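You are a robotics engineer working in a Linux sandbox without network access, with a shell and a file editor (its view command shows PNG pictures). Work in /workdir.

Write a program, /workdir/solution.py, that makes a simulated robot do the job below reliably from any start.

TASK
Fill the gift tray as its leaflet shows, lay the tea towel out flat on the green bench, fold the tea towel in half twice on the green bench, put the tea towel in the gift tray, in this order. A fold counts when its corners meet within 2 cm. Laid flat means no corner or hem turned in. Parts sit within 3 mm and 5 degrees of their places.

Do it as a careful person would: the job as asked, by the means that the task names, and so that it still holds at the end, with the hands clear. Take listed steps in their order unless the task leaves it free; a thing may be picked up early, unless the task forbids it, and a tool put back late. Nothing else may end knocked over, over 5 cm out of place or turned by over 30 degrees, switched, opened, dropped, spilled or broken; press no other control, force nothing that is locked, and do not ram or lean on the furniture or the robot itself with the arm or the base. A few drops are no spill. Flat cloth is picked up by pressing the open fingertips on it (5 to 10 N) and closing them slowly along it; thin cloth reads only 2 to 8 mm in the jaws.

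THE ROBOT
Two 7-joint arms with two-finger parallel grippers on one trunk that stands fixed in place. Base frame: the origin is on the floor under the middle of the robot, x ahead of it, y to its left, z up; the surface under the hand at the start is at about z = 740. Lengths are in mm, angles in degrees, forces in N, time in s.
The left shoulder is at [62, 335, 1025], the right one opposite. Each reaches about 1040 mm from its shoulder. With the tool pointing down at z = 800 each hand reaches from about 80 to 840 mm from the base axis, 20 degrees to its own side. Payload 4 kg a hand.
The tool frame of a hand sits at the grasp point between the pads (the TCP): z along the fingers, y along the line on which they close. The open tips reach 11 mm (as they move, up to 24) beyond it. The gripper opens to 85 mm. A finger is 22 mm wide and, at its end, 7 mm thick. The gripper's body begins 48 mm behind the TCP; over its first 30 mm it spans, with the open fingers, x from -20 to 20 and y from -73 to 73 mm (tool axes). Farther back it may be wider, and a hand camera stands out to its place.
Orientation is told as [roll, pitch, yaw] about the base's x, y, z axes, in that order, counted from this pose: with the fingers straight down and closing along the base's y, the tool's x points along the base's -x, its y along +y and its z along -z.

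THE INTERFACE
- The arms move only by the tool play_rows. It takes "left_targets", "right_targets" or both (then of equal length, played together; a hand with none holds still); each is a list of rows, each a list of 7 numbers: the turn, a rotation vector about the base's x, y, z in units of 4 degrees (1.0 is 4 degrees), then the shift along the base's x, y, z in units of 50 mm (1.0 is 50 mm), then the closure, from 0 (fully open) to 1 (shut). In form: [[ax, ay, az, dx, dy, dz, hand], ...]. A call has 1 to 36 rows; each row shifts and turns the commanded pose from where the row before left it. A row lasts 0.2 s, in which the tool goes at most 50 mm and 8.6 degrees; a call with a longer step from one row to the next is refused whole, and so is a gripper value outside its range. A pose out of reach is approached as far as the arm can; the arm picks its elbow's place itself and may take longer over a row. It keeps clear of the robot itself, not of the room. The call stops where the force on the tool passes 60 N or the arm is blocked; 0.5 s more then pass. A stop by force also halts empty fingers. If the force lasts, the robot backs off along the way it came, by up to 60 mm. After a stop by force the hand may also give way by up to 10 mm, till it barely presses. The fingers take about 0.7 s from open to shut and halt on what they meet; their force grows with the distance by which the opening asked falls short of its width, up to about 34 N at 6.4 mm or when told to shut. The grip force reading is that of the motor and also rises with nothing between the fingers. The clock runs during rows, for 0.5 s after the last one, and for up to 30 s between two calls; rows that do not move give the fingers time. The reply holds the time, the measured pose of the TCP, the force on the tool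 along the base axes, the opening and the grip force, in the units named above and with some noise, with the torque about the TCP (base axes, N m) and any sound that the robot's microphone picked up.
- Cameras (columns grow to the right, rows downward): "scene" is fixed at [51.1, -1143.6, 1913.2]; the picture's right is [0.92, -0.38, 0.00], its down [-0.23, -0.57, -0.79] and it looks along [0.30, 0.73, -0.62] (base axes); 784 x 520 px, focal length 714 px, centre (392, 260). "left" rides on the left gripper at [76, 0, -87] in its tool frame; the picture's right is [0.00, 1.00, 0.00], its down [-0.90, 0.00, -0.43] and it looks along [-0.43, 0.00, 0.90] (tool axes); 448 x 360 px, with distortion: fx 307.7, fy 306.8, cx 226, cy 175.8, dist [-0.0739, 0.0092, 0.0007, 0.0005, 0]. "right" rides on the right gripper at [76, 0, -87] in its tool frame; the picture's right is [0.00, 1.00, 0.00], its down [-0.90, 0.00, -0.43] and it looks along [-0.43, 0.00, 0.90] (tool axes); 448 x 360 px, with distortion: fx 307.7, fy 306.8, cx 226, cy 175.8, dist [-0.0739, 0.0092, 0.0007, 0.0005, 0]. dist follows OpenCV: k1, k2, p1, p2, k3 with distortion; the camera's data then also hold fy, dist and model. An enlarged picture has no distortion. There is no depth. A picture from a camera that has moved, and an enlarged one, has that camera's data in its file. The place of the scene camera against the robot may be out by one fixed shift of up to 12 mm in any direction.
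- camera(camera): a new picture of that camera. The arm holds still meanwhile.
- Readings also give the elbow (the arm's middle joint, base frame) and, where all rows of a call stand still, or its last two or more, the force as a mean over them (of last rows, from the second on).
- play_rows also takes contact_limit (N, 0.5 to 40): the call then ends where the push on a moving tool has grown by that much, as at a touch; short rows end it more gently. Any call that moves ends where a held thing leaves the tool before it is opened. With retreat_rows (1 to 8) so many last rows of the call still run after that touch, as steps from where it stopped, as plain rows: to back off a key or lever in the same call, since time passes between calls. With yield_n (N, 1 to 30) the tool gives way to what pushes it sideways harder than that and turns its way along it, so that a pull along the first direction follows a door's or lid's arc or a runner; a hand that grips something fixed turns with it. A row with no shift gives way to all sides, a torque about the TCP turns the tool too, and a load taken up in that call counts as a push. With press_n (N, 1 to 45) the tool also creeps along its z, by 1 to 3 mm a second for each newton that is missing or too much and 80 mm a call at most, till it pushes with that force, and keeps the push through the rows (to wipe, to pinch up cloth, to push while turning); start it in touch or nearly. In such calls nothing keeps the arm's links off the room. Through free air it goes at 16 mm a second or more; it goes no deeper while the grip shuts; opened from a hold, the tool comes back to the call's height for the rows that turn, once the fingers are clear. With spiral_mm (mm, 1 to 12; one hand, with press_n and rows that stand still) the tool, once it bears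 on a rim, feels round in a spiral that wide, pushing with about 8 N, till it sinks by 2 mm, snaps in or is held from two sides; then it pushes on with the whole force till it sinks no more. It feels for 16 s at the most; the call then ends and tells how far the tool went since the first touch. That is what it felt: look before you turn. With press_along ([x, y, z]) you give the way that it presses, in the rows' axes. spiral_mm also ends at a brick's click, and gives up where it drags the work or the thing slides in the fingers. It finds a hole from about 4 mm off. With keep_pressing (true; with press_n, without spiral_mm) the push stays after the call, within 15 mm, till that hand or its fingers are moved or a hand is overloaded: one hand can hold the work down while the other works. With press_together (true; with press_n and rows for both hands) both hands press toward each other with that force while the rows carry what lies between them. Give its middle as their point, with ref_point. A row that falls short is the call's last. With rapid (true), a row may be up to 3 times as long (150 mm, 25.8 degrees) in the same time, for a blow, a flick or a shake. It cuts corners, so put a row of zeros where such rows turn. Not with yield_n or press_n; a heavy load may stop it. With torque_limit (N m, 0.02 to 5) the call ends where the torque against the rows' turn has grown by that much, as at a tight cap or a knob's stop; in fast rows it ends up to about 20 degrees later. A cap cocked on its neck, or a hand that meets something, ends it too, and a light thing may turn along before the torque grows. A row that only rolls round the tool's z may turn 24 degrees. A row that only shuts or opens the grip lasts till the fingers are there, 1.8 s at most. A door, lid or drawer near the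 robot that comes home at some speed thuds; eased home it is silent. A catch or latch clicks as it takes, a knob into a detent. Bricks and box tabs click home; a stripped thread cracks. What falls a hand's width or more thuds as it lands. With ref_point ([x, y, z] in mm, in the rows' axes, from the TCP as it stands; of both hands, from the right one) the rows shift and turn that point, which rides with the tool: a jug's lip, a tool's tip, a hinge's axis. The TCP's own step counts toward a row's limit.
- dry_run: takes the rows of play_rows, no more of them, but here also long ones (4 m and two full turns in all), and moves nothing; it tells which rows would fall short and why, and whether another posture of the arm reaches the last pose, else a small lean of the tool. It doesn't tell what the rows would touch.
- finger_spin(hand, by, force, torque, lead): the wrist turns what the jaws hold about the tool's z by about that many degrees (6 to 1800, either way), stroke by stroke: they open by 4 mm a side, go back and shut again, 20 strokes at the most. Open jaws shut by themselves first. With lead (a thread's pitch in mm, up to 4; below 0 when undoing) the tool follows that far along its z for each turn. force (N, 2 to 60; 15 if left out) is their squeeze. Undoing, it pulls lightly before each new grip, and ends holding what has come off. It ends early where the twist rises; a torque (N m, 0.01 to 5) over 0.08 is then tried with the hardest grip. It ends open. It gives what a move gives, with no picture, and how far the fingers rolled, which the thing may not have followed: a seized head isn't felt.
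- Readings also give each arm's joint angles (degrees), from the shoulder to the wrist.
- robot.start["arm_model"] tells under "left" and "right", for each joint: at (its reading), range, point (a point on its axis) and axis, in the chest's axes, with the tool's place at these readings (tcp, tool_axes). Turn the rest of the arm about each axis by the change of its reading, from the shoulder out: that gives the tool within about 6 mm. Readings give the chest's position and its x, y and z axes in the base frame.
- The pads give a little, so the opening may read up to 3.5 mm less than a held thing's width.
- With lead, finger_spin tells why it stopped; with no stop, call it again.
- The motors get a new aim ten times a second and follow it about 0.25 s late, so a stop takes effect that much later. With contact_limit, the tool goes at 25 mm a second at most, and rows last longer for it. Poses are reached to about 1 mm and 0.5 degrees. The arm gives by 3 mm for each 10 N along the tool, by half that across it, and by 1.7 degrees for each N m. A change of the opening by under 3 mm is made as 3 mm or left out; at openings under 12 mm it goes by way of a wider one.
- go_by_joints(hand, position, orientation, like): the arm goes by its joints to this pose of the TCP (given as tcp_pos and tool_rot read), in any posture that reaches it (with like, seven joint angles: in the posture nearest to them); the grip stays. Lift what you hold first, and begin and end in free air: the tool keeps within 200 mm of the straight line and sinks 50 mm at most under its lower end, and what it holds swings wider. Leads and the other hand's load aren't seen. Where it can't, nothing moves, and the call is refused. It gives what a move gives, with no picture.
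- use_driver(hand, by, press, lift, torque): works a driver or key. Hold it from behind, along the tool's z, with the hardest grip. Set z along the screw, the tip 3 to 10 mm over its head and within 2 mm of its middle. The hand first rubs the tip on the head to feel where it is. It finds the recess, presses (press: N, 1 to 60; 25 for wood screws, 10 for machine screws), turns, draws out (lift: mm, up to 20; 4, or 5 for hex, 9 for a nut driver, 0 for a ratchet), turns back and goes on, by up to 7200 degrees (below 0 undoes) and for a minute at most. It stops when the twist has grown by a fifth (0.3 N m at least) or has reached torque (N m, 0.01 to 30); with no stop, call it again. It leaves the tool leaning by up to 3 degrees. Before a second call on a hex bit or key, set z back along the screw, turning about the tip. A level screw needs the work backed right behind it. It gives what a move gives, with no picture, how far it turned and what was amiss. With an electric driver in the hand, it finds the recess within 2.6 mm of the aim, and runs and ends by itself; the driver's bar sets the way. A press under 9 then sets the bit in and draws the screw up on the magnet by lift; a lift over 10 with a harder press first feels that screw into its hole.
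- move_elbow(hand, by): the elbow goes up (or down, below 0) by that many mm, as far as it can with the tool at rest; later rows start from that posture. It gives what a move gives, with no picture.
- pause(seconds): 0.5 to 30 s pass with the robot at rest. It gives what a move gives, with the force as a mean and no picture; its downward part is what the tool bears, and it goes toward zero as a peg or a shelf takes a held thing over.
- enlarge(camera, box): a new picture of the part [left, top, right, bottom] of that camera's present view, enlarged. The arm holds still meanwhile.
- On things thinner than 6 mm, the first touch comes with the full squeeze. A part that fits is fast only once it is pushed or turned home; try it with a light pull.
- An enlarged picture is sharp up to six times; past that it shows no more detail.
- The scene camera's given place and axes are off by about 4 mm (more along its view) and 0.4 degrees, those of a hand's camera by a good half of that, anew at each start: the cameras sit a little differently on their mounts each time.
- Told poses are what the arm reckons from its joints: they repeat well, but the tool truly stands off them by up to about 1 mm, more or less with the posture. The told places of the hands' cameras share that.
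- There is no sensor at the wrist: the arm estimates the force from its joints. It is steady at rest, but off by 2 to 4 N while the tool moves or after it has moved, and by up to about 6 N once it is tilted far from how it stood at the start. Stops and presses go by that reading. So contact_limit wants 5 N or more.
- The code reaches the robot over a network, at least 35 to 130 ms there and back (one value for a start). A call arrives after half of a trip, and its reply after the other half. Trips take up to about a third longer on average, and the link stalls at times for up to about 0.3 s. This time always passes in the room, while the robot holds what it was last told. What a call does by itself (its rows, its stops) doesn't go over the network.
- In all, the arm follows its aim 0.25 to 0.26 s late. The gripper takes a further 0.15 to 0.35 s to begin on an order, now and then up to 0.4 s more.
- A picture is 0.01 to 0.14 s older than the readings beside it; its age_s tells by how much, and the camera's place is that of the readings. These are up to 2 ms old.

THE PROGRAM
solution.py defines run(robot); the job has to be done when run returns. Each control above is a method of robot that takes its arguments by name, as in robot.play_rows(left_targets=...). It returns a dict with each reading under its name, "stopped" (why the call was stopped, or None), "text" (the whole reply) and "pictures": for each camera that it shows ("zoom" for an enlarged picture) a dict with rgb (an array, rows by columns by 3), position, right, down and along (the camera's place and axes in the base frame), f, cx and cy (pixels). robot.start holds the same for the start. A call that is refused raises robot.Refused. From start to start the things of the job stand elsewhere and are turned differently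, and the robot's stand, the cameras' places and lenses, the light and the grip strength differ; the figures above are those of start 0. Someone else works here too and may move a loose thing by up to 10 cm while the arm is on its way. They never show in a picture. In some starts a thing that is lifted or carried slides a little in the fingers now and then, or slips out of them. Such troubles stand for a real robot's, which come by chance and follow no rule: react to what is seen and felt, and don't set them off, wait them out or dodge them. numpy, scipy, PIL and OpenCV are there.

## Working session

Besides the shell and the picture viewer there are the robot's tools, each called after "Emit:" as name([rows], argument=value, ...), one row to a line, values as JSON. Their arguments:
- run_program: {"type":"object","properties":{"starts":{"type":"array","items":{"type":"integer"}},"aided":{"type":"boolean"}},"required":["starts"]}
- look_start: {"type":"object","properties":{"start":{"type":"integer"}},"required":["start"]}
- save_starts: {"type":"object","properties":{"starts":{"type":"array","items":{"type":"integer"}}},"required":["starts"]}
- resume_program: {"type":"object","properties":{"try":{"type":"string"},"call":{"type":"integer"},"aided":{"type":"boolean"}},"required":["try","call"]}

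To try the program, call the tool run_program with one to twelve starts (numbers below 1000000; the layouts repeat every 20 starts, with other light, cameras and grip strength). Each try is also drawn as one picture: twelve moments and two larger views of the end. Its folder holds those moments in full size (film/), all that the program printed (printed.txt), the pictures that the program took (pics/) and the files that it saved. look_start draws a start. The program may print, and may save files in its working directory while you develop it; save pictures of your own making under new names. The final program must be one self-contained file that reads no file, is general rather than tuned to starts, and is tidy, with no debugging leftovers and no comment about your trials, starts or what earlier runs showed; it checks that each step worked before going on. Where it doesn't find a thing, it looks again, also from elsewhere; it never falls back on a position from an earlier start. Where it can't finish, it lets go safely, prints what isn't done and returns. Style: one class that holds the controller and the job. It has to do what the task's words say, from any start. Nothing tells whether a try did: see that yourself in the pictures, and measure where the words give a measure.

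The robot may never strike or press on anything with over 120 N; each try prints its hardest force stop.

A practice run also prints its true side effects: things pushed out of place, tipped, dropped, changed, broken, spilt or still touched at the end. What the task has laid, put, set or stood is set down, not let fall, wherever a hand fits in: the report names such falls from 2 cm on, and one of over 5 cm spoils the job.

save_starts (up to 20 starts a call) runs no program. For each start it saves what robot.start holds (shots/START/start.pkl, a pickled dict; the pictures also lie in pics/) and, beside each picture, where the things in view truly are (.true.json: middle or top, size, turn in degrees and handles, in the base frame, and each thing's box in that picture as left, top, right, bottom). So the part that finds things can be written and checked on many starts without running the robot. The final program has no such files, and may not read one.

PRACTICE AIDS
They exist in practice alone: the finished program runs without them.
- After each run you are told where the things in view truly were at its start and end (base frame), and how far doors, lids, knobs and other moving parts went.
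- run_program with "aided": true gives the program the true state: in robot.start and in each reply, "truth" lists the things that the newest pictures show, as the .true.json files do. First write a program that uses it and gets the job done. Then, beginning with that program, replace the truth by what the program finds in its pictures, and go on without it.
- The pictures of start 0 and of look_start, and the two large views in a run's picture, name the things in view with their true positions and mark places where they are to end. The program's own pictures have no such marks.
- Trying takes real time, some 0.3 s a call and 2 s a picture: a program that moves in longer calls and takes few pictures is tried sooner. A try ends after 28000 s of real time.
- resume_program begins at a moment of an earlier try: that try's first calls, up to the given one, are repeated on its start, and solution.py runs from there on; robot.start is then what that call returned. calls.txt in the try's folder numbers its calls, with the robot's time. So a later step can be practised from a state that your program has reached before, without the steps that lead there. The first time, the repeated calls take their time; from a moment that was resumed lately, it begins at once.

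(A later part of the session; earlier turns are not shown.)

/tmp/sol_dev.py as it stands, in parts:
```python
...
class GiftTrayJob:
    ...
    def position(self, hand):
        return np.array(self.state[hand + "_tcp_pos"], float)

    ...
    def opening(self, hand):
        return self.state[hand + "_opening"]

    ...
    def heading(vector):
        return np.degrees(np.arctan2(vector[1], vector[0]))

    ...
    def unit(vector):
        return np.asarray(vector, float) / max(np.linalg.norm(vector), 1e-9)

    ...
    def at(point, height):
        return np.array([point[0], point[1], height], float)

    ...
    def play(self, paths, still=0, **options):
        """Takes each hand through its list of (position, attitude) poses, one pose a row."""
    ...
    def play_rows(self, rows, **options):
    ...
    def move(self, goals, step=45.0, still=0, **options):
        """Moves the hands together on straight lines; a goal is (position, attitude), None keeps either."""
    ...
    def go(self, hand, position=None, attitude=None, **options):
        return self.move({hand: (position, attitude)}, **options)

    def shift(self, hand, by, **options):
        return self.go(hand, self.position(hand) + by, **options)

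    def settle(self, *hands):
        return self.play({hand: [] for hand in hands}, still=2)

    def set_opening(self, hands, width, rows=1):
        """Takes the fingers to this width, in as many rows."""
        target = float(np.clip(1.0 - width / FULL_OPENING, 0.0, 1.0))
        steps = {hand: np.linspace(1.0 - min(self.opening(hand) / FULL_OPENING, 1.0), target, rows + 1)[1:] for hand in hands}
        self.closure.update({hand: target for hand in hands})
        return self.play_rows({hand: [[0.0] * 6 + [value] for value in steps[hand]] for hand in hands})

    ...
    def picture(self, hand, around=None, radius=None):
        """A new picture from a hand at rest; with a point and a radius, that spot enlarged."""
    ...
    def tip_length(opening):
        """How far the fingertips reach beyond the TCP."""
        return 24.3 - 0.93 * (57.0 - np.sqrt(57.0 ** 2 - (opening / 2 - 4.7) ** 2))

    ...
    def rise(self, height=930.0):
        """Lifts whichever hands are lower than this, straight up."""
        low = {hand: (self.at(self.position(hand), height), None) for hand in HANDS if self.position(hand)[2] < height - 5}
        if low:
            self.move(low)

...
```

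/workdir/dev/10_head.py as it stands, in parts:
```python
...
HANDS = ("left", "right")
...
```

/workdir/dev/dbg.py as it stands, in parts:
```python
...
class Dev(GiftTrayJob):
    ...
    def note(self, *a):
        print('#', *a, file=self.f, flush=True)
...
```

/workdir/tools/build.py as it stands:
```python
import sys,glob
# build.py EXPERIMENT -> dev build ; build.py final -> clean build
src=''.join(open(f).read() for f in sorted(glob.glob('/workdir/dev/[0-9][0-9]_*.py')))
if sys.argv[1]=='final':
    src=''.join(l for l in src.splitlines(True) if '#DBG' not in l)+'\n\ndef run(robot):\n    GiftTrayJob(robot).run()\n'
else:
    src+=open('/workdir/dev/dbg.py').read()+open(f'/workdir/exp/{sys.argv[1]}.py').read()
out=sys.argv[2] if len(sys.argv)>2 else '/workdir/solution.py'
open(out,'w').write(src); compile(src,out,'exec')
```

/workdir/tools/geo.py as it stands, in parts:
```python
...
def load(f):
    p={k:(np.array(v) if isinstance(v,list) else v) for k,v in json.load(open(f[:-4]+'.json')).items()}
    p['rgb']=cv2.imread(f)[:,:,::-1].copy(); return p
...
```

```bash
cd /workdir && cat exp/c2.py exp/c3.py exp/c4.py exp/c5.py exp/c6.py; cat tools/off.py tools/last.sh tools/lg.py tools/mont.py; ls runs runs/017_start7; python3 -c "
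import json;print(json.dumps([o for o in json.load(open('shots/7/pics/000_scene.true.json'))] if isinstance(json.load(open('shots/7/pics/000_scene.true.json')),list) else json.load(open('shots/7/pics/000_scene.true.json')))[:5000])"
```

```text
def experiment(j):
    j.resume()
    j.go('right',(450,-380,1050),(90,0,0))
    j.go('right',(450,-380,1000),(-90,10,0))
    j.go('left',(480,-200,1290),(120,25,0),still=3)
    j.go('left',(480,120,1000),(90,0,0),step=25)
    j.go('right',(480,-230,960),(-90,20,0),still=2)
    c=j.snap('tip',('right',))
    u=j.unit(c[0][:2]-c[2][:2])
    j.xpinch({'right':(c[2][:2]+15*u,j.heading(u)-180)})
    j.snap('pinched',('right',))
    j.shift('right',(0,0,120))
    j.move({'left':((540,130,1030),(90,0,0)),'right':((540,-300,1030),(-90,0,0))},still=2)
    j.snap('diag',('right','left'))
    j.move({'left':((540,140,1030),(90,0,0)),'right':((540,-315,1030),(-90,0,0))},still=2)
    j.snap('diag',('scene',),(300,60,700,330))
    j.move({'left':((540,140,990),(90,0,0)),'right':((540,-315,990),(-90,0,0))},step=25)
    j.move({'left':((330,140,790),(90,0,0)),'right':((330,-315,790),(-90,0,0))},step=20)
    j.move({'left':((300,140,770),(90,0,0)),'right':((300,-315,770),(-90,0,0))},step=20)
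    j.set_opening(['right'],40)
    j.go('right',(300,-315,900))
    j.go('right',(430,-130,1100),(-90,20,0),still=2)
    c=j.snap('W',('right',))
    j.note('W',j.n)
def experiment(j):
    j.resume()
    c=j.snap('W',('right',))
    A,B,C,D=c[:,:2]
    u=j.unit(j.unit(A-D)+j.unit(C-D))
    j.xpinch({'right':(D+20*u,j.heading(u)-90+180)})
    j.snap('pinched',('right',))
    j.move({'left':(j.at(j.position('left'),900),None),'right':(j.at(j.position('right'),900),None)})
    j.move({'left':((560,100,1070),(90,0,0)),'right':((560,-260,1070),(-90,0,0))},still=2)
    j.snap('edge',('scene',),(300,60,700,330))
    j.move({'left':((560,108,1070),(90,0,0)),'right':((560,-268,1070),(-90,0,0))},still=2)
    j.snap('edge',('right',))
    j.move({'left':((560,108,1020),(90,0,0)),'right':((560,-268,1020),(-90,0,0))},step=25)
    j.move({'left':((330,108,790),(90,0,0)),'right':((330,-268,790),(-90,0,0))},step=20)
    j.move({'left':((290,108,772),(90,0,0)),'right':((290,-268,772),(-90,0,0))},step=20)
    j.snap('down',('right','left'))
    j.set_opening(HANDS,45)
    j.rise(900)
    j.move({'left':((430,200,1100),(90,0,0)),'right':((430,-100,1150),(-90,20,0))},still=2)
    c=j.snap('flat',('right',))
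    j.note('FLAT',j.n)
    A,B,C,D=c[:,:2]
    f=j.unit(B+C-A-D); e=j.unit(A-D); y=j.heading(f)
    j.xpinch({'left':(A+10*f-16*e,y+90),'right':(D+10*f+16*e,y-90)})
    j.snap('pinched',('right','left'))
    w=np.linalg.norm(B-A); path={'left':[],'right':[]}
    for t in np.linspace(0,1,19)[1:]:
        for h,P,Q in (('left',A+10*f-16*e,B-8*f-16*e),('right',D+10*f+16*e,C-8*f+16*e)):
            s=(1-np.cos(np.pi*t))/2
            path[h].append((j.at(P+(Q-P)*s,768+6*t+0.36*w*np.sin(np.pi*t)),j.attitude(h)))
    j.play(path,still=1)
    j.snap('over',('right','left'))
    j.set_opening(HANDS,36)
    j.rise(900)
    j.move({'left':((430,200,1100),(90,0,0)),'right':((470,-100,1100),(-90,20,0))},still=2)
    c=j.snap('fold1',('right',))
def experiment(j):
    j.resume()
    j.set_opening(['left'],40)
    j.rise(900)
    j.move({'left':((430,200,1100),(90,0,0))},still=2)
    c=j.snap('W',('right',))
    A,B,C,D=c[:,:2]
    u=j.unit(j.unit(A-B)+j.unit(C-B)); v=j.unit(j.unit(B-C)+j.unit(D-C))
    j.xpinch({'left':(B+16*u,j.heading(u)-90),'right':(C+16*v,j.heading(v)-90)})
    j.snap('pinched',('right','left'))
    j.move({'left':(j.at(j.position('left'),900),None),'right':(j.at(j.position('right'),900),None)})
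    j.move({'left':((560,100,1070),(135,0,0)),'right':((560,-260,1070),(-135,0,0))},still=2)
    j.move({'left':((560,108,1070),(135,0,0)),'right':((560,-268,1070),(-135,0,0))},still=2)
    j.snap('edge',('scene',),(300,60,700,330))
    j.note('EDGE',j.n)
    j.move({'left':((560,108,1020),None),'right':((560,-268,1020),None)},step=25)
    j.move({'left':((330,108,790),None),'right':((330,-268,790),None)},step=20)
    j.move({'left':((290,108,772),None),'right':((290,-268,772),None)},step=20)
    j.snap('down',('right','left'))
    j.set_opening(HANDS,45)
    j.rise(900)
    j.move({'left':((430,200,1100),(90,0,0)),'right':((430,-100,1150),(-90,20,0))},still=2)
    c=j.snap('flat',('right',))
    j.note('FLAT',j.n)
    B,A,D,C=c[:,:2]
    f=j.unit(B+C-A-D); e=j.unit(A-D); y=j.heading(f)
    j.xpinch({'left':(A+10*f-16*e,y+90),'right':(D+10*f+16*e,y-90)})
    j.snap('pinched',('right','left'))
    j.note('PINCHED',j.n)
    w=np.linalg.norm(B-A); path={'left':[],'right':[]}
    for t in np.linspace(0,1,19)[1:]:
        for h,P,Q in (('left',A+10*f-16*e,B-8*f-16*e),('right',D+10*f+16*e,C-8*f+16*e)):
            s=(1-np.cos(np.pi*t))/2
            path[h].append((j.at(P+(Q-P)*s,768+6*t+0.36*w*np.sin(np.pi*t)),j.attitude(h)))
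    j.play(path,still=1)
    j.snap('over',('right','left'))
    j.set_opening(HANDS,36)
    j.rise(900)
    j.move({'left':((430,200,1100),(90,0,0)),'right':((470,-100,1100),(-90,20,0))},still=2)
    c=j.snap('fold1',('right',))
def experiment(j):
    j.resume()
    j.move({'left':((500,80,1080),(90,0,0)),'right':((500,-292,1080),(-90,0,0))},still=3)
    for k in range(6):
        j.shift('left',(0,5,0),still=3)
        j.note('F',j.position('left')[1]-j.position('right')[1],j.state['left_wrist_force'],j.state['right_wrist_force'])
        if k%2: j.snap('edge',('scene',),(300,60,700,330))
    j.shift('left',(0,-8,0))
    d=j.position('left')[1]-j.position('right')[1]
    def to(x,z,tilt=0,**k): j.move({'left':((x,80,z),(90,0,0)),'right':((x,80-d,z),(-90,tilt,0))},**k)
    to(300,1090,-20); to(195,1090,-30,still=3); j.snap('front',('left',))
    to(195,960,-30,step=25); j.snap('front',('left',))
    to(330,830,-20,step=25); to(480,790,0,step=20); to(570,771,0,step=20)
    j.snap('down',('right','left'))
    j.set_opening(HANDS,45)
    j.move({h:(j.position(h)+(25,0,40),None) for h in HANDS}); j.rise(900)
    j.move({'left':((430,200,1100),(90,0,0)),'right':((430,-130,1150),(-90,12,0))},still=2)
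    c=j.snap('flat',('right',))
def experiment(j):
    j.resume()
    def look():
        j.picture('right'); return np.array(j.truth['tea towel']['own_corners'])
    c=look()
    for vl,vr,far in (((40,30,0),(40,30,1),0),((30,22,1),(30,22,0),1),((36,40,1),(50,36,1),0)):
        A,B,C,D=c[:,:2]
        if far: A,B,C,D=B,A,D,C
        f=j.unit(B+C-A-D); e=j.unit(A-D); y=j.heading(f if not far else -f)
        j.hpinch({'left':(A-17*e,f,y+90,*vl),'right':(D+17*e,f,y-90,*vr)})
        j.move({h:(j.position(h)+(0,0,45)+j.at(25*f,0),None) for h in HANDS},still=2)
        j.snap('lift',('left','right')); c2=look()
        il,ir=(1,2) if far else (0,3)
        j.note('TRUE',vl,'L',j.opening('left'),c2[il]-j.position('left'),vr,'R',j.opening('right'),c2[ir]-j.position('right'),'moved',(c2-c)[[0,3] if far else [1,2],:2].ravel())
        j.move({h:(j.at(j.position(h)[:2]-45*f,770),None) for h in HANDS},step=20)
        j.set_opening(HANDS,36)
        j.move({h:(j.position(h)+(0,0,40)-j.at(20*f,0),None) for h in HANDS}); j.rise(860); j.settle(*HANDS)
        c=j.snap('after',('left','right'))
import sys,os,pickle,subprocess,importlib.util,numpy as np,cv2
sys.path.insert(0,'/workdir/tools')
subprocess.check_call(['python3','/workdir/tools/build.py','none','/tmp/sol_dev.py'])
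sp=importlib.util.spec_from_file_location('S','/tmp/sol_dev.py'); S=importlib.util.module_from_spec(sp); sys.modules['S']=S; sp.loader.exec_module(S)
import mont
class Stub:
    start=pickle.load(open('/workdir/shots/0/start.pkl','rb'))
def job(verbose=True):
    cwd=os.getcwd(); os.makedirs('/tmp/off',exist_ok=True); os.chdir('/tmp/off'); j=S.Dev(Stub()); os.chdir(cwd)
    j.note=print if verbose else (lambda *a:None); j.ims=[]; j.show=lambda n,im: j.ims.append(np.clip(im,0,255).astype(np.uint8)); j.dump=lambda *a:None
    return j
def dev(j,p): return j.develop(dict(p),p['hand'],p['tcp'],p['opening'])
def rgb(t):
    g=np.exp(t[...,2]+5.0); return np.clip(np.dstack([g*np.exp(t[...,0]-.23),g,g*np.exp(t[...,1]-.21)]),0,255).astype(np.uint8)
def save(ims,cols,size=None,f='/workdir/view/a.png'): cv2.imwrite(f,mont.montage([np.ascontiguousarray(i[:,:,::-1]) for i in ims],cols,size))
#!/bin/bash
# last.sh [cols] : compact log + montage of the newest run
cd /workdir; d=$(ls -dt runs/*/ | head -1); echo $d $(date +%H:%M) calls $(wc -l < $d/calls.txt)
python3 tools/lg.py $d/log.txt "." 200 all | grep -e TRUE -e press_n -e '#' -e reach -e 'left the' -e leant | grep -v '# travel' | cut -c1-190
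python3 tools/mont.py view/a.png ${1:-4} ${2:-400} $d/*.jpg
import sys,re
# lg.py RUN FROM_REGEX N [all]  : compact view of a log
f=sys.argv[1]; f=f if '/' in f else 'runs/%s_start%s/log.txt'%tuple(f.split(':'))
pat=sys.argv[2]; n=int(sys.argv[3]); mode=sys.argv[4] if len(sys.argv)>4 else ''
skip=int(sys.argv[5]) if len(sys.argv)>5 else 0
on=False;k=0
for l in open(f):
    if not on and re.search(pat,l):
        if skip: skip-=1
        else: on=True
    if not on: continue
    l=l.rstrip()
    if l.startswith('['):
        if mode!='all' and not re.search('heard|left the tool|short|blocked|over 60|passed',l): continue
        l=re.sub(r'head pan, tilt: \[.*?\]','',l); l=re.sub(r'; the commanded pose.*','',l); l=l.replace('the force on the tool changed by as much as was asked','touch').replace("'",'').replace('stopped in row','STOP r').replace('press_along: [0.0, 0.0, -1.0]','dn')
        if 'j' not in mode: l=re.sub(r' j3=\S+ j7=\S+ ey=\S+','',l) if mode!='allj' else l
    elif re.match(r'# (plan|stock|spot|mount|front|travel)',l) and mode!='all': continue
    elif l.startswith('# saved'): print(l[8:11],end=' '); continue
    print(re.sub(r'(\.\d\d)\d+',r'\1',l.replace('np.float64','').replace('array','').replace('. ',' ').replace('.0,',',').replace('.0]',']'))[:200]); k+=1
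    if k>=n: break
import sys, cv2, numpy as np
def montage(ims, cols, size=None):
    if size is None: size=(ims[0].shape[1], ims[0].shape[0])
    ims=[cv2.resize(i,size,interpolation=cv2.INTER_AREA) if (i.shape[1],i.shape[0])!=size else i for i in ims]
    while len(ims)%cols: ims.append(np.zeros_like(ims[0]))
    return np.vstack([np.hstack(ims[i:i+cols]) for i in range(0,len(ims),cols)])
if __name__=='__main__':
    out=sys.argv[1]; cols=int(sys.argv[2]); w=int(sys.argv[3])
    ims=[]
    for f in sys.argv[4:]:
        i=cv2.imread(f); 
        if not ims: size=(w,int(i.shape[0]*w/i.shape[1]))
        i=cv2.resize(i,size,interpolation=cv2.INTER_AREA)
        cv2.putText(i,f[-28:],(3,12),0,0.4,(0,255,255),1)
        ims.append(i)
    cv2.imwrite(out,montage(ims,cols))
runs:
002_start19
003_start19
004_start19
004_start6
005_start21
005_start22
005_start23
005_start27
005_start29
005_start30
005_start32
005_start35
006_start19
006_start9
007_start19
007_start21
007_start22
007_start9
008_start0
008_start1
008_start13
008_start18
008_start22
008_start3
008_start4
008_start5
008_start7
008_start9
009_start7
010_start7
011_start7
012_start7
013_start7
014_start7
015_start7
016_start7
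017_start7

runs/017_start7:
001_pinched.jpg
002_pinched.jpg
003_over.jpg
004_over.jpg
005_fold1.jpg
006_pinched.jpg
007_over.jpg
008_fold2.jpg
009_pinched.jpg
010_hang.jpg
calls.txt
film
film.png
log.txt
pics
printed.txt
solution.py
{"time_s": 0.0, "things": [{"name": "gift tray", "centre": [419.0, 304.0, 755.0], "size": [280.0, 280.0, 30.0], "yaw": -96.0, "tilt": 0, "foot_top_z": [740.0, 770.0], "box": [205, 139, 433, 319]}, {"name": "candle tin", "centre": [538.0, 96.0, 761.0], "size": [50.0, 50.0, 42.0], "yaw": -69.0, "tilt": 0, "foot_top_z": [740.0, 782.0], "box": [437, 239, 471, 280]}, {"name": "match jar", "centre": [608.0, 135.0, 769.0], "size": [34.0, 34.0, 58.0], "yaw": -74.0, "tilt": 0, "foot_top_z": [740.0, 798.0], "box": [459, 202, 482, 241]}, {"name": "beeswax votive", "centre": [452.0, 69.0, 765.0], "size": [40.0, 40.0, 50.0], "yaw": 117.0, "tilt": 0, "foot_top_z": [740.0, 790.0], "box": [409, 279, 436, 315]}, {"name": "tin lid", "centre": [286.0, 15.0, 746.0], "size": [57.0, 57.0, 12.0], "yaw": -87.0, "tilt": 0, "foot_top_z": [740.0, 752.0], "box": [336, 367, 376, 406]}, {"name": "jar cork", "centre": [370.0, 39.0, 751.0], "size": [33.0, 33.0, 22.0], "yaw": 32.0, "tilt": 0, "foot_top_z": [740.0, 762.0], "box": [381, 328, 404, 352]}, {"name": "tea towel", "centre": [380.0, -123.0, 761.0], "corners": [[312.0, -248.0, 741.0], [395.0, -229.0, 753.0], [476.0, -21.0, 751.0], [295.0, -68.0, 742.0]], "top_z": 806.0, "own_corners": [[476.0, -21.0, 751.0], [485.0, -76.0, 746.0], [312.0, -248.0, 741.0], [407.0, -42.0, 762.0]], "lies_open": 0.21, "box": [398, 328, 526, 487]}, {"name": "green bench", "top": [588.0, -244.0, 740.0], "size": [1460.0, 700.0], "yaw": -90.0}, {"name": "gift tray", "top": [422.0, 342.0, 744.0], "size": [188.0, 264.0], "yaw": -96.0}, {"name":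 "gift tray leaflet", "centre": [761.0, 136.0, 873.0], "size": [420.0, 193.0, 265.0], "yaw": -94.0, "tilt": 0, "foot_top_z": [740.0, 1005.0], "box": [419, 0, 646, 296]}]}
```

View /workdir/view/a.png

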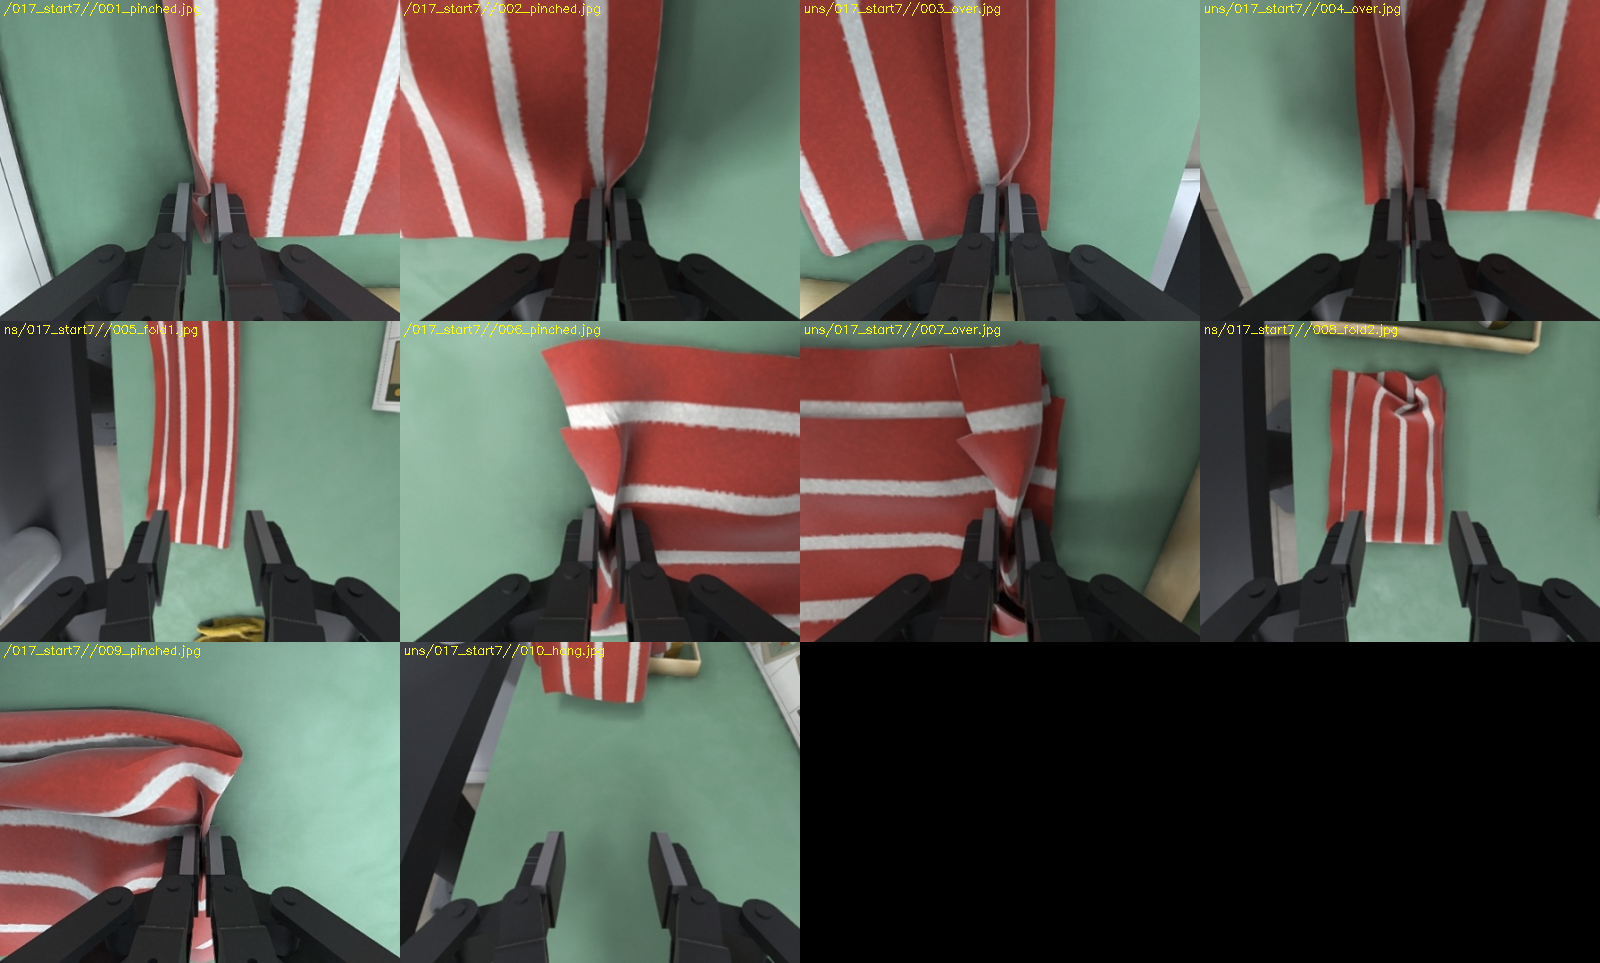

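```bash
cd /workdir && python3 tools/lg.py 017:7 . 60 all | cut -c1-175; python3 tools/lg.py 015:7 . 200 all | grep TRUE | cut -c1-175
```

```text
[2 t374]  L p[574.4 88.7 859.5] a[88 0 0] F[1.8 -1.0 0.1] o36.4 g0.0 R p[575.0 -301.8 860.3] a[-91 0 0] F[-0.1 0.0 1.7] o41.5 g0.2
[3 t375]  L p[573.2 89.6 788.9] a[88 0 0] F[3.3 -0.9 -0.1] o36.4 g0.1 R p[575.5 -301.3 790.4] a[-91 0 0] F[-1.5 0.0 0] o41.5 g0.2
[4 t377]  L p[574.0 89.1 765.7] a[88 0 0] F[1.9 0.0 0.5] o36.4 g0.0 R p[574.9 -301.3 764] a[-92 0 0] F[-0.5 -0.3 1.6] o41.5 g0.2
[5 t378] {press_n: 7} L p[574.9 89.0 764.2] a[88 0 0] F[0.6 0.4 7.3] o37.2 g1.1 R p[575.3 -301.3 763.6] a[-92 0 0] F[-1.5 -0.7 6.5] o42.0 g1.0
[6 t387] {press_n: 7} L p[575.0 88.0 765.7] a[89 0 0] F[1.9 0.2 6.3] o8.4 g3.8 R p[575.8 -300.9 765.6] a[-92 0 0] F[-2.5 0.7 6.9] o1.9 g9.0
001 002 # TRUE towel [[307, 115, 741], [572, 87, 756], [575, -314, 758], [313, -321, 741]] 0.95 759.0
[9 t392]  L p[320.8 98.1 769.2] a[89 0 0] F[3.1 0.3 5.4] o2.4 g21.3 R p[328.1 -304.7 767.8] a[-92 0 0] F[-0.9 1.5 3] o1.9 g8.6
003 004 # TRUE towel [[297, 122, 741], [321, 95, 760], [328, -317, 760], [307, -307, 741]] 0.45 769.0
[12 t394]  L p[320.6 97.9 769.6] a[89 0 0] F[1.1 1.9 -0.2] o36.4 g0.1 R p[327.9 -304.8 767.7] a[-92 0 0] F[-1.2 0.0 0.1] o36.0 g0.1
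[13 t395]  L p[309.4 98.9 807.1] a[89 0 0] F[1.7 -0.6 -0.5] o36.4 g0.1 R p[317.8 -305.3 807.1] a[-92 0 0] F[-0.7 -0.2 0.4] o36.0 g0.0
[14 t396]  L p[309.6 99.4 900.2] a[89 0 0] F[1.2 -0.8 -1.5] o36.4 g0.2 R p[319.0 -304.5 900.6] a[-92 0 0] F[-1.6 -0.9 0.7] o36.0 g0.1
[15 t399]  L p[430.2 250.4 1000.7] a[90 0 0] F[0.9 0.2 -0.5] o36.4 g0.2 R p[379.1 -131.0 1099.9] a[-90 12 0] F[-1.5 -0.7 -0.9] o36.0 g0.0
005 # TRUE towel [[302, 119, 741], [283, 95, 741], [265, -303, 741], [294, -308, 741]] 0.5 757.0
# FOLD1 16
[17 t402]  R p[350.7 -294.9 1099.6] a[-2 0 0] F[-0.8 -0.2 0.7] o40.0 g0.1
[18 t404]  R p[349.8 -296.0 790.1] a[-2 0 0] F[-2.3 -1.8 1.3] o40.0 g0.1
[19 t405]  R p[349.6 -295.3 764.9] a[-2 0 0] F[-1.8 -1.1 1.1] o40.0 g0.0
[20 t406] {press_n: 7} R p[349.8 -295.2 764.3] a[-2 0 0] F[-2.0 -0.7 6.9] o40.4 g1.0
[21 t414] {press_n: 7} R p[350.0 -295.0 766.1] a[-2 0 0] F[-0.4 1.5 7.2] o8.4 g5.0
006 # TRUE towel [[305, 109, 741], [285, 86, 741], [272, -316, 748], [301, -312, 746]] 0.48 764.0
[23 t419]  R p[363.5 79.0 774.5] a[-2 0 0] F[-0.7 0.1 0.6] o8.4 g4.3
007 # TRUE towel [[307, 105, 741], [284, 85, 743], [287, 62, 766], [320, 59, 754]] 0.24 782.0
[25 t420]  R p[363.5 78.9 774.6] a[-2 0 0] F[-0.5 -0.1 0.4] o40.4 g0.0
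[26 t421]  R p[364.3 88.0 815.4] a[-2 0 0] F[0.5 -1.0 -1.7] o40.4 g0.1
[27 t422]  R p[364.2 88.4 899] a[-2 0 0] F[-0.8 -0.6 -0.2] o40.4 g0.0
[28 t425]  R p[380.3 -19.3 1000.3] a[-90 20 0] F[-0.3 -0.9 0.9] o40.4 g0.0
008 # TRUE towel [[306, 105, 741], [282, 85, 743], [287, 130, 744], [329, 116, 774]] 0.26 774.0
# FOLD2 29
[30 t428]  R p[450.2 -329.5 999.9] a[-90 0 0] F[-0.4 0.9 0.8] o40.4 g0.0
[31 t430]  L p[363.9 -92.1 1000.1] a[178 0 0] F[2.9 -0.1 -1] o46.4 g0.0
[32 t432]  L p[365.0 -92.2 790] a[178 0 0] F[1.9 0.2 0.6] o46.4 g0.1
[33 t434]  L p[364.9 -92.5 765.2] a[178 0 0] F[0.4 -0.7 2.9] o46.4 g0.3
[34 t435] {press_n: 7} L p[364.9 -92.5 764.3] a[178 0 0] F[-0.8 -0.3 7.2] o46.8 g1.1
[35 t440] {press_n: 7} L p[365.8 -94.2 767.6] a[178 0 0] F[1.5 -3.1 7.1] o2.9 g24.6
009 # TRUE towel [[307, 92, 741], [282, 75, 744], [295, 118, 747], [325, 92, 768]] 0.26 778.0
[37 t444]  L p[367.8 20.2 1026.5] a[178 0 0] F[1.6 -2.0 0.4] o2.9 g24.7
[38 t446]  R p[379.4 -260.3 899.9] a[-90 60 0] F[-3.0 -1.7 0.1] o40.4 g0.2
010 # TRUE towel [[302, 14, 800], [299, 28, 806], [330, 52, 792], [347, 64, 831]] 0.09 1018.0
# real time 209
001 002 # TRUE towel [[351, 121, 793], [583, 108, 748], [574, -312, 743], [281, -286, 741]] 0.94 798.0
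# TRUE (40, 30, 0) L 1.9 [  0.9   6.9 -13.2] (40, 30, 1) R 0.0 [-63.6  -0.2 -66.4] moved [-8  8 -3  2.]
003 004 # TRUE towel [[309, 133, 756], [574, 113, 749], [574, -310, 743], [282, -287, 741]] 0.97 757.0
005 006 # TRUE towel [[298, 128, 754], [527, 105, 795], [540, -305, 782], [302, -303, 741]] 0.85 796.0
# TRUE (30, 22, 1) L 2.4 [  1.1   5.8 -11.9] (30, 22, 0) R 1.9 [ -1.7 -15.1 -23.5] moved [-11  -5  20 -16.]
007 008 # TRUE towel [[300, 118, 753], [587, 113, 747], [599, -308, 741], [314, -315, 741]] 0.99 753.0
009 010 # TRUE towel [[362, 110, 768], [597, 109, 746], [609, -313, 741], [373, -316, 784]] 0.9 800.0
# TRUE (36, 40, 1) L 1.6 [ -3.6   8.9 -39.7] (50, 36, 1) R 2.9 [ -0.5 -17.6 -25 ] moved [10 -4 10 -5.]
011 012 # TRUE towel [[301, 116, 741], [584, 106, 747], [586, -319, 741], [297, -315, 741]] 0.98 750.0
```

```bash
cd /workdir && cat >> dev/dbg.py <<'EOF'
def _mpinch(self, goals, w=60.0, force=7, n=10):
    """goals: hand -> (xy, yaw)"""
    for h in goals: self.closure[h] = 1 - w / 85
    self.move({h: (self.at(g[0], max(830.0, self.position(h)[2])), (g[1], 0, 0)) for h, g in goals.items()})
    self.move({h: (self.at(g[0], 790.0), (g[1], 0, 0)) for h, g in goals.items()}, still=1)
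    self.move({h: (self.at(g[0], 744.0 + self.tip_length(w)), (g[1], 0, 0)) for h, g in goals.items()}, step=12)
    self.play({h: [] for h in goals}, still=3, press_n=force)
    ws = np.r_[np.linspace(w, 8, n), 0, 0, 0, 0]
    for h in goals: self.closure[h] = 1.0
    self.play_rows({h: [[0.0] * 6 + [1 - b / 85] for b in ws] for h in goals}, press_n=force)
    self.settle(*goals)
    self.note('pinch', [self.opening(h) for h in goals])
Dev.mpinch = _mpinch
def _corners(self, cam='right'):
    self.picture(cam); return np.array(self.truth['tea towel']['own_corners'])
Dev.corners = _corners
def _by(self, hands, d, **k):
    return self.move({h: (self.position(h) + d, None) for h in hands}, **k)
Dev.by = _by
EOF
cat > exp/d1.py <<'EOF'
def experiment(j):
    j.resume()
    A,B,C,D=j.corners()[:,:2]
    f=j.unit(A+D-B-C); e=j.unit(A+B-C-D); y=j.heading(e)
    j.mpinch({'left':((A+B)/2-28*e,y),'right':((C+D)/2+28*e,y-180)})
    j.snap('pinched',('left','right'))
    j.by(HANDS,j.at(-40*f,140),step=20,still=2)
    j.snap('up',('scene',),(330,100,650,330))
    j.by(HANDS,j.at(50*f,-35),step=15)
    j.by(HANDS,j.at(100*f,772-j.position('left')[2]),step=15)
    j.by(HANDS,j.at(15*f,0),step=10)
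    j.snap('down',('left',))
    j.set_opening(HANDS,30)
    j.by(HANDS,j.at(20*f,35),step=15); j.rise(900)
    j.move({'left':((430,250,1000),(90,0,0)),'right':((380,-110,1100),(-90,12,0))},still=2)
    A,B,C,D=j.snap('fold1',('right',))[:,:2]
    j.note('FOLD1',j.n,A-B,D-C)
    g=j.unit(A+B-C-D); s=np.array([g[1],-g[0]]); s*=np.sign(s@f)
    j.mpinch({'right':((A+B+C+D)/4+70*s,j.heading(g)-90)})
    j.snap('pinched',('right',))
    R=['right']
    j.by(R,j.at(50*g,215),step=20,still=2)
    j.go('left',(430,200,880),(90,60,0),still=2)
    j.snap('up',('left',))
    j.by(R,j.at(-60*g,-40),step=15)
    j.by(R,j.at(-170*g,776-j.position('right')[2]),step=15)
    j.by(R,j.at(-15*g,0),step=10)
    j.snap('down',('right',))
    j.set_opening(R,36)
    j.by(R,j.at(-20*g,35),step=15); j.rise(900)
    j.move({'left':((430,250,1000),(90,0,0)),'right':((380,-200,1000),(-90,20,0))},still=2)
    j.snap('fold2',('right',))
EOF
python3 tools/build.py d1
```

```text
(no output)
```

Emit:
resume_program(try="015_start7", call=294, aided=true)

```text
start 7: the program ran to its end; ended at 431 s after 39 calls; force stops 0; side effects: none; picture: runs/018_start7/film.png
truly, at the start (base frame, mm): gift tray middle [419.0, 304.0, 755.0], turned -96.0 degrees; candle tin middle [538.0, 96.0, 761.0], turned -69.0 degrees; match jar middle [608.0, 135.0, 769.0], turned -74.0 degrees; beeswax votive middle [452.0, 69.0, 765.0], turned 117.0 degrees; tin lid middle [286.0, 15.0, 746.0], turned -87.0 degrees; jar cork middle [370.0, 39.0, 751.0], turned 32.0 degrees; tea towel middle [380.0, -123.0, 761.0], its own corners [[476.0, -21.0, 751.0], [485.0, -76.0, 746.0], [312.0, -248.0, 741.0], [407.0, -42.0, 762.0]], 21% lying open; green bench top [588.0, -244.0, 740.0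], turned -90.0 degrees; gift tray top [422.0, 342.0, 744.0], turned -96.0 degrees; gift tray leaflet middle [761.0, 136.0, 873.0], turned -94.0 degrees
truly, at the end (base frame, mm): gift tray middle [419.0, 304.0, 755.0], turned -96.0 degrees; candle tin middle [491.0, 201.0, 769.0], turned -69.0 degrees; match jar middle [406.0, 209.0, 777.0], turned -74.0 degrees; beeswax votive middle [325.0, 217.0, 773.0], turned 117.0 degrees; tin lid middle [491.0, 201.0, 787.0], turned -87.0 degrees; jar cork middle [406.0, 209.0, 808.0], turned 32.0 degrees; tea towel middle [359.0, -190.0, 753.0], its own corners [[367.0, -39.0, 748.0], [434.0, -116.0, 741.0], [410.0, -108.0, 741.0], [405.0, -162.0, 741.0]], 26% lying open; green bench top [588.0, -244.0, 740.0], turned -90.0 degrees; gift tray top [423.0, 342.0, 744.0], turned -96.0 degrees; gift tray leaflet middle [761.0, 136.0, 873.0], turned -94.0 degrees
```

```bash
cd /workdir && tools/last.sh 3 400
```

```text
runs/018_start7/ 18:15 calls 333
[5 t378] {press_n: 7} L p[442.7 82.8 759.9] a[90 0 0] F[1.4 -0.6 7.4] o60.8 g1.7 R p[441.9 -288.8 758] a[-90 0 0] F[-1.2 -0.2 8.1] o68.4 g4.9
[6 t384] {press_n: 7} L p[442.8 82.1 765.6] a[90 0 0] F[1.6 0.4 6.9] o2.9 g22.2 R p[442.3 -288.8 765.7] a[-90 0 0] F[-1.4 -0.6 7] o2.9 g18.3
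# pinch [2.9, 2.9]
001 002 # TRUE towel [[328, 120, 741], [560, 105, 747], [550, -324, 741], [322, -318, 741]] 0.82 769.0
003 # TRUE towel [[505, 113, 760], [505, 98, 759], [509, -327, 776], [491, -315, 754]] 0.16 900.0
004 # TRUE towel [[439, 117, 741], [441, 101, 748], [423, -328, 741], [435, -318, 748]] 0.48 770.0
005 # TRUE towel [[439, 117, 741], [442, 100, 748], [424, -327, 743], [436, -317, 748]] 0.51 754.0
# FOLD1 20 [-3 17.] [12 10.]
[24 t407] {press_n: 7} R p[365.5 -105.1 760.6] a[-1 0 0] F[-1.0 -1.4 8] o60.4 g1.8
[25 t411] {press_n: 7} R p[366.4 -105.2 765.8] a[-1 0 0] F[-0.1 -1.1 5.5] o2.4 g16.7
# pinch [2.4]
006 # TRUE towel [[433, 106, 741], [437, 85, 749], [427, -307, 744], [436, -306, 747]] 0.47 761.0
[29 t418]  L p[429.7 210.9 905.9] a[90 46 0] F[2.4 -0.2 0] o30.4 g0.1 the left upper arm leant on something, up to 34 N | stops so far: 1 | STOP r 8 (left hand): the arm was blocked (upper a
007 # TRUE towel [[404, 19, 743], [427, -31, 760], [427, -64, 750], [404, -126, 745]] 0.14 971.0
008 # TRUE towel [[367, -40, 747], [434, -118, 741], [410, -109, 741], [405, -162, 741]] 0.26 779.0
009 # TRUE towel [[367, -39, 748], [434, -116, 741], [410, -108, 741], [405, -162, 741]] 0.26 780.0
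# real time 188
```

View /workdir/view/a.png

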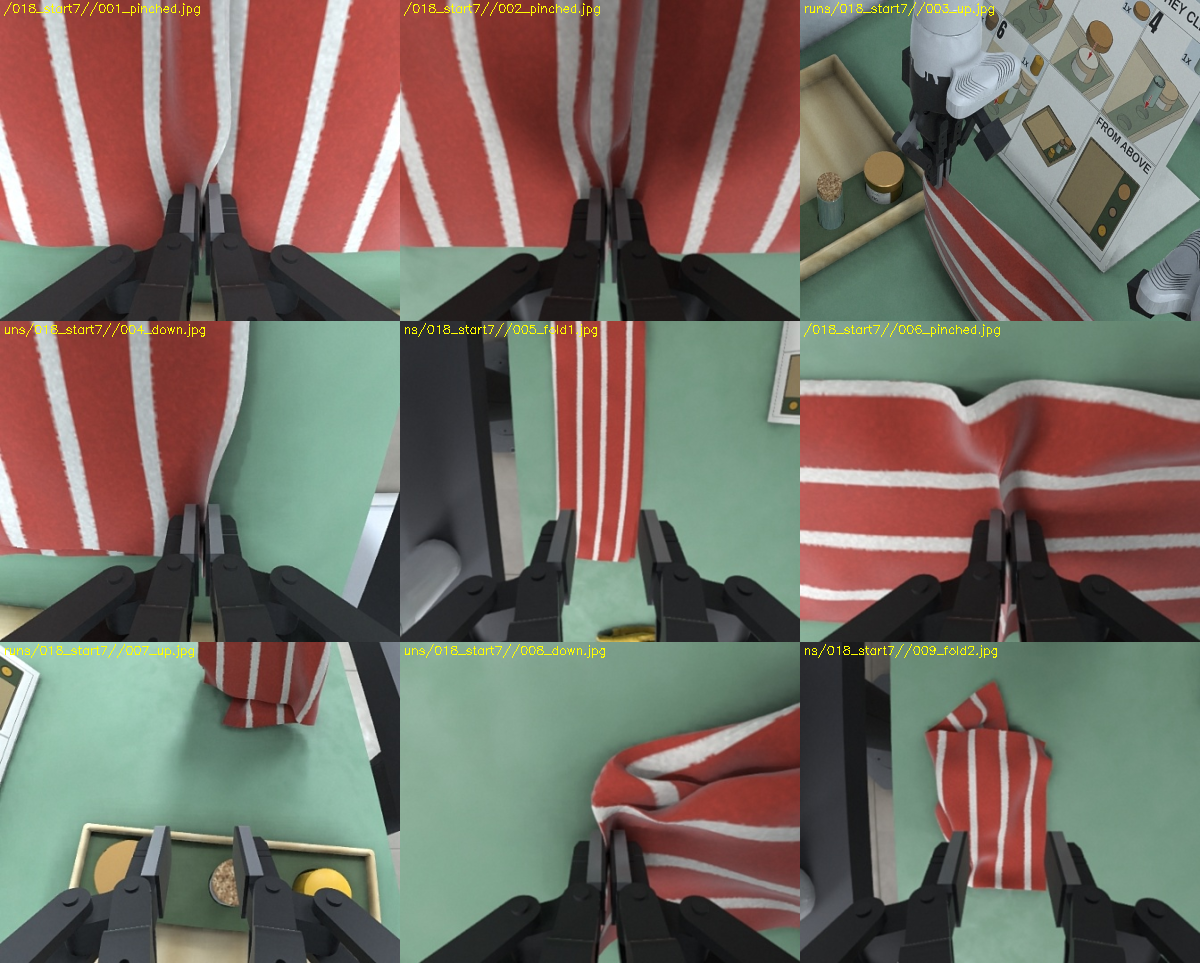

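```bash
cd /workdir && cat > exp/d2.py <<'EOF'
def experiment(j):
    j.resume()
    c=j.corners(); j.note('TRUE',c.ravel())
    j.set_opening(['right'],0)
    for force,d,k in ((3,(12,0),2),(7,(0,12),2),(1.5,(-12,0),2),(15,(12,0),2),(0,(-12,0),2),(5,(0,-14),2)):
        p=c[2,:2]+(-25,30)
        j.go('right',j.at(p,800),(-90,0,0)); j.go('right',j.at(p,772),(-90,0,0),still=2)
        if force:
            j.play({'right':[]},still=4,press_n=force)
            z=j.position('right')[2]
            j.shift('right',j.at(d,0),step=3,press_n=force)
        else:
            j.go('right',j.at(p,z+1.0),step=2); j.shift('right',j.at(d,0),step=3)
        F=j.state['right_wrist_force']
        j.shift('right',(0,0,60),still=2)
        c2=j.snap('n',('right',)); j.note('moved',force,d,z,F,'top',(c2-c)[2],'bottom',(c2-c)[3]); c=c2
EOF
python3 tools/build.py d2
```

```text
(no output)
```

Emit:
resume_program(try="018_start7", call=314, aided=true)

```text
start 7: the program ran to its end; ended at 438 s after 38 calls; force stops 0; side effects: none; picture: runs/019_start7/film.png
truly, at the start (base frame, mm): gift tray middle [419.0, 304.0, 755.0], turned -96.0 degrees; candle tin middle [538.0, 96.0, 761.0], turned -69.0 degrees; match jar middle [608.0, 135.0, 769.0], turned -74.0 degrees; beeswax votive middle [452.0, 69.0, 765.0], turned 117.0 degrees; tin lid middle [286.0, 15.0, 746.0], turned -87.0 degrees; jar cork middle [370.0, 39.0, 751.0], turned 32.0 degrees; tea towel middle [380.0, -123.0, 761.0], its own corners [[476.0, -21.0, 751.0], [485.0, -76.0, 746.0], [312.0, -248.0, 741.0], [407.0, -42.0, 762.0]], 21% lying open; green bench top [588.0, -244.0, 740.0], turned -90.0 degrees; gift tray top [422.0, 342.0, 744.0], turned -96.0 degrees; gift tray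 leaflet middle [761.0, 136.0, 873.0], turned -94.0 degrees
truly, at the end (base frame, mm): gift tray middle [419.0, 304.0, 755.0], turned -96.0 degrees; candle tin middle [491.0, 201.0, 769.0], turned -69.0 degrees; match jar middle [406.0, 209.0, 777.0], turned -74.0 degrees; beeswax votive middle [325.0, 217.0, 773.0], turned 117.0 degrees; tin lid middle [491.0, 201.0, 787.0], turned -87.0 degrees; jar cork middle [406.0, 209.0, 808.0], turned 32.0 degrees; tea towel middle [377.0, -110.0, 742.0], its own corners [[439.0, 112.0, 741.0], [442.0, 96.0, 748.0], [436.0, -332.0, 745.0], [447.0, -322.0, 749.0]], 53% lying open; gift tray top [423.0, 342.0, 744.0], turned -96.0 degrees; yellow t-shirt middle [472.0, -568.0, 775.0], its own corners (two of the hem, then the upper outer ends) [[392.0, -564.0, 743.0], [468.0, -546.0, 742.0], [490.0, -667.0, 741.0], [412.0, -496.0, 743.0]], the middle of its top edge [565.0, -621.0, 742.0], 17% lying open; gift tray leaflet middle [761.0, 136.0, 873.0], turned -94.0 degrees
```

```bash
cd /workdir && tools/last.sh 3 400 | grep -v press_n
```

```text
runs/019_start7/ 18:20 calls 352
# TRUE [ 439  117  741  442  100  748  424 -327  743  436 -317  748.]
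001 # TRUE towel [[439, 117, 741], [442, 100, 748], [435, -326, 745], [447, -315, 748]] 0.51 753.0
# moved 3 (12, 0) 767.6 [-1.3, -0.8, 3.5] top [11  1  2.] bottom [11  2  0.]
002 # TRUE towel [[439, 117, 741], [442, 100, 748], [435, -320, 746], [447, -310, 749]] 0.5 753.0
# moved 7 (0, 12) 767.7 [-1.5, -0.7, 6.6] top [0 6 1.] bottom [0 5 1.]
003 # TRUE towel [[439, 117, 741], [442, 100, 748], [435, -320, 746], [447, -310, 749]] 0.5 753.0
# moved 1.5 (-12, 0) 770.0 [0.4, -0.6, -0.8] top [0 0 0.] bottom [0 0 0.]
004 # TRUE towel [[439, 117, 741], [441, 100, 749], [447, -319, 746], [459, -309, 748]] 0.51 752.0
# moved 15 (12, 0) 766.0 [-5.4, 0, 16] top [12  1  0.] bottom [12  1 -1.]
005 # TRUE towel [[439, 117, 741], [441, 100, 749], [436, -321, 746], [447, -310, 749]] 0.51 752.0
# moved 0 (-12, 0) 766.0 [0.7, -1.9, 1.1] top [-11  -2   0.] bottom [-12  -1   1.]
006 # TRUE towel [[439, 112, 741], [442, 96, 748], [436, -332, 745], [447, -322, 749]] 0.53 753.0
# moved 5 (0, -14) 766.8 [-1.3, 1.9, 5.4] top [  0 -11  -1.] bottom [  0 -12   0.]
# real time 90
```

```bash
cd /workdir && python3 tools/lg.py 014:7 . 200 all | grep -v '# F' | cut -c1-150 | tail -24
```

```text
[3 t299]  L p[500.7 90.1 1079.3] a[90 0 0] F[2.0 -0.1 0.4] o2.9 g11.4
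001 # TRUE towel [[461, 144, 810], [501, 90, 1056], [500, -292, 1056], [524, -271, 779]] 0.16 1065.0
[5 t300]  L p[500.8 95.2 1079.2] a[90 0 0] F[1.9 -0.6 -0.4] o2.9 g11.2
[6 t302]  L p[500.5 100.1 1079.8] a[90 0 0] F[0.8 -1.8 0.2] o2.9 g10.9
002 # TRUE towel [[463, 150, 810], [501, 100, 1057], [500, -292, 1056], [522, -266, 779]] 0.13 1065.0
[8 t303]  L p[501.1 105.1 1079.6] a[90 0 0] F[2.8 0.4 0] o2.9 g11.8
[9 t304]  L p[500.3 109.7 1079.1] a[90 0 0] F[3.1 -0.8 -0.4] o2.9 g11.3
003 # TRUE towel [[468, 154, 808], [501, 110, 1056], [500, -292, 1055], [521, -263, 779]] 0.11 1066.0
[11 t305]  L p[500.9 102.2 1079.7] a[90 0 0] F[4.1 -0.8 -0.2] o2.9 g11.9
[12 t308]  L p[301.1 80.4 1089.9] a[90 0 0] F[3.0 -0.1 1.3] o2.9 g11.3 R p[299.7 -314.5 1089.3] a[-90 -20 0] F[-0.7 0.1 2.1] o1.6 g24.9
[13 t310]  L p[193.2 79.5 1090.6] a[90 0 0] F[2.7 1.0 1] o2.9 g11.5 R p[195.3 -313.9 1090.7] a[-90 -30 0] F[-0.5 0.0 -0.6] o1.6 g24.9
004 # TRUE towel [[168, 128, 818], [194, 79, 1067], [195, -326, 1070], [225, -287, 781]] 0.12 1076.0
[15 t312]  L p[195.5 80.1 959.3] a[90 0 0] F[0.6 0.5 -0.8] o2.9 g12.1 R p[194.0 -314.0 959.1] a[-90 -30 0] F[-0.3 0.0 1.8] o1.6 g24.7
005 # TRUE towel [[161, 128, 688], [196, 80, 936], [194, -326, 938], [208, -289, 648]] 0.11 945.0
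[17 t314]  L p[329.5 80.3 829.6] a[90 0 0] F[2.5 1.4 1] o2.9 g11.6 R p[331.3 -313.2 830.3] a[-90 -20 0] F[-1.4 -1.0 -0.1] o1.6 g24.9
[18 t316]  L p[480.0 80.1 790] a[90 0 0] F[0.5 -1.8 -0.5] o2.9 g11.7 R p[480.2 -313.9 790.7] a[-90 0 0] F[-0.2 -0.2 1.2] o1.6 g24.8
[19 t318]  L p[570.2 80.0 770.8] a[90 0 0] F[0.9 0.2 1.6] o2.9 g11.2 R p[570.1 -314.1 771.3] a[-90 0 0] F[0.0 -1.7 -0.4] o1.6 g24.6
006 007 # TRUE towel [[317, 135, 750], [571, 80, 748], [570, -313, 747], [290, -297, 741]] 0.96 759.0
[22 t319]  L p[570.1 80.1 770.7] a[90 0 0] F[3.2 0.2 0.8] o44.9 g0.1 R p[570.0 -314.4 771.5] a[-90 0 0] F[-1.5 -0.4 -0.3] o44.9 g0.0
[23 t320]  L p[594.9 80.2 811.2] a[90 0 0] F[1.0 -0.2 0.4] o44.9 g0.0 R p[594.9 -313.7 811.6] a[-90 0 0] F[1.4 0.0 -0.4] o44.9 g0.2
[24 t321]  L p[594.9 80.6 900.1] a[90 0 0] F[3.8 0.4 0.8] o44.9 g0.1 R p[594.8 -314.3 900.2] a[-90 0 0] F[-1.6 0.1 0.1] o44.9 g0.1
[25 t324]  L p[430.2 199.5 1099.7] a[90 0 0] F[4.0 -0.1 -0.1] o44.9 g0.0 R p[430.0 -130.0 1148.9] a[-90 12 0] F[-1.3 0.0 0.5] o44.9 g0.1
008 # TRUE towel [[317, 135, 752], [591, 100, 748], [577, -314, 751], [290, -297, 741]] 0.98 754.0
# real time 123
```

View /workdir/runs/018_start7/007_up.jpg

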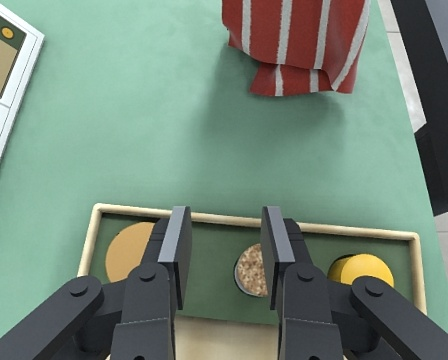

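```bash
cd /workdir && python3 -c "
import pickle;s=pickle.load(open('shots/7/start.pkl','rb'));print([j['range'] for j in s['arm_model']['left']['joints']] if 'joints' in s['arm_model']['left'] else s['arm_model']['left'])"
cat > exp/d3.py <<'EOF'
def experiment(j):
    j.resume()
    j.move({'left':((500,120,860),(90,35,0))})
    for w,x,force in ((84,418,7),(70,365,10),(84,365,5)):
        c=j.corners()
        p=np.array([x,c[:,1].mean()])
        j.mpinch({'right':(p,-180)},w=w,force=force,n=12)
        c2=j.snap('p',('right',)); j.note('moved',(c2-c)[:,1])
        j.shift('right',(0,0,90),step=20,still=2)
        c2=j.snap('up',('scene',),(380,230,600,380)); j.note('moved',(c2-c)[:,1],j.opening('right'))
        j.shift('right',(0,0,-85),step=20)
        j.set_opening(['right'],85,rows=4); j.shift('right',(0,0,60))
        j.set_opening(['right'],0)
        for k,s in ((0,1),(3,-1)):
            c2=j.corners(); q=np.array([370,c2[k,1]-s*40])
            j.go('right',j.at(q,820),(-90,0,0)); j.go('right',j.at(q,772),still=1); j.play({'right':[]},still=3,press_n=4)
            j.shift('right',(0,c[k,1]-c2[k,1],0),step=10,press_n=4); j.shift('right',(0,0,70))
EOF
python3 tools/build.py d3
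```

```text
{'at': [-10.24, 24.13, -32.89, 90.1, 13.67, 69.81, 154.94], 'range': [[-175.0, 175.0], [-126.0, 126.0], [-175.0, 175.0], [2.0, 145.0], [-175.0, 175.0], [-117.0, 117.0], [-175.0, 175.0]], 'point': [[60.0, 330.0, -128.4], [59.0, 335.3, 0.0], [142.5, 356.8, 192.0], [225.0, 366.3, 385.4], [400.0, 277.5, 315.0], [490.0, 235.1, 278.4], [490.0, 234.9, 111.0]], 'axis': [[0.0, 0.0, -1.0], [-0.1777, 0.9841, 0.0], [0.4023, 0.0727, 0.9126], [0.3384, 0.9144, -0.222], [0.85, -0.3983, -0.3448], [0.4243, 0.9055, -0.0001], [0.0003, -0.0003, -1.0]], 'slides': [False, False, False, False, False, False, False], 'tcp': [490.0, 234.9, -31.1], 'tool_axes': [[-1.0, 0.0007, -0.0003], [0.0007, 1.0, -0.0003], [0.0003, -0.0003, -1.0]]}
```

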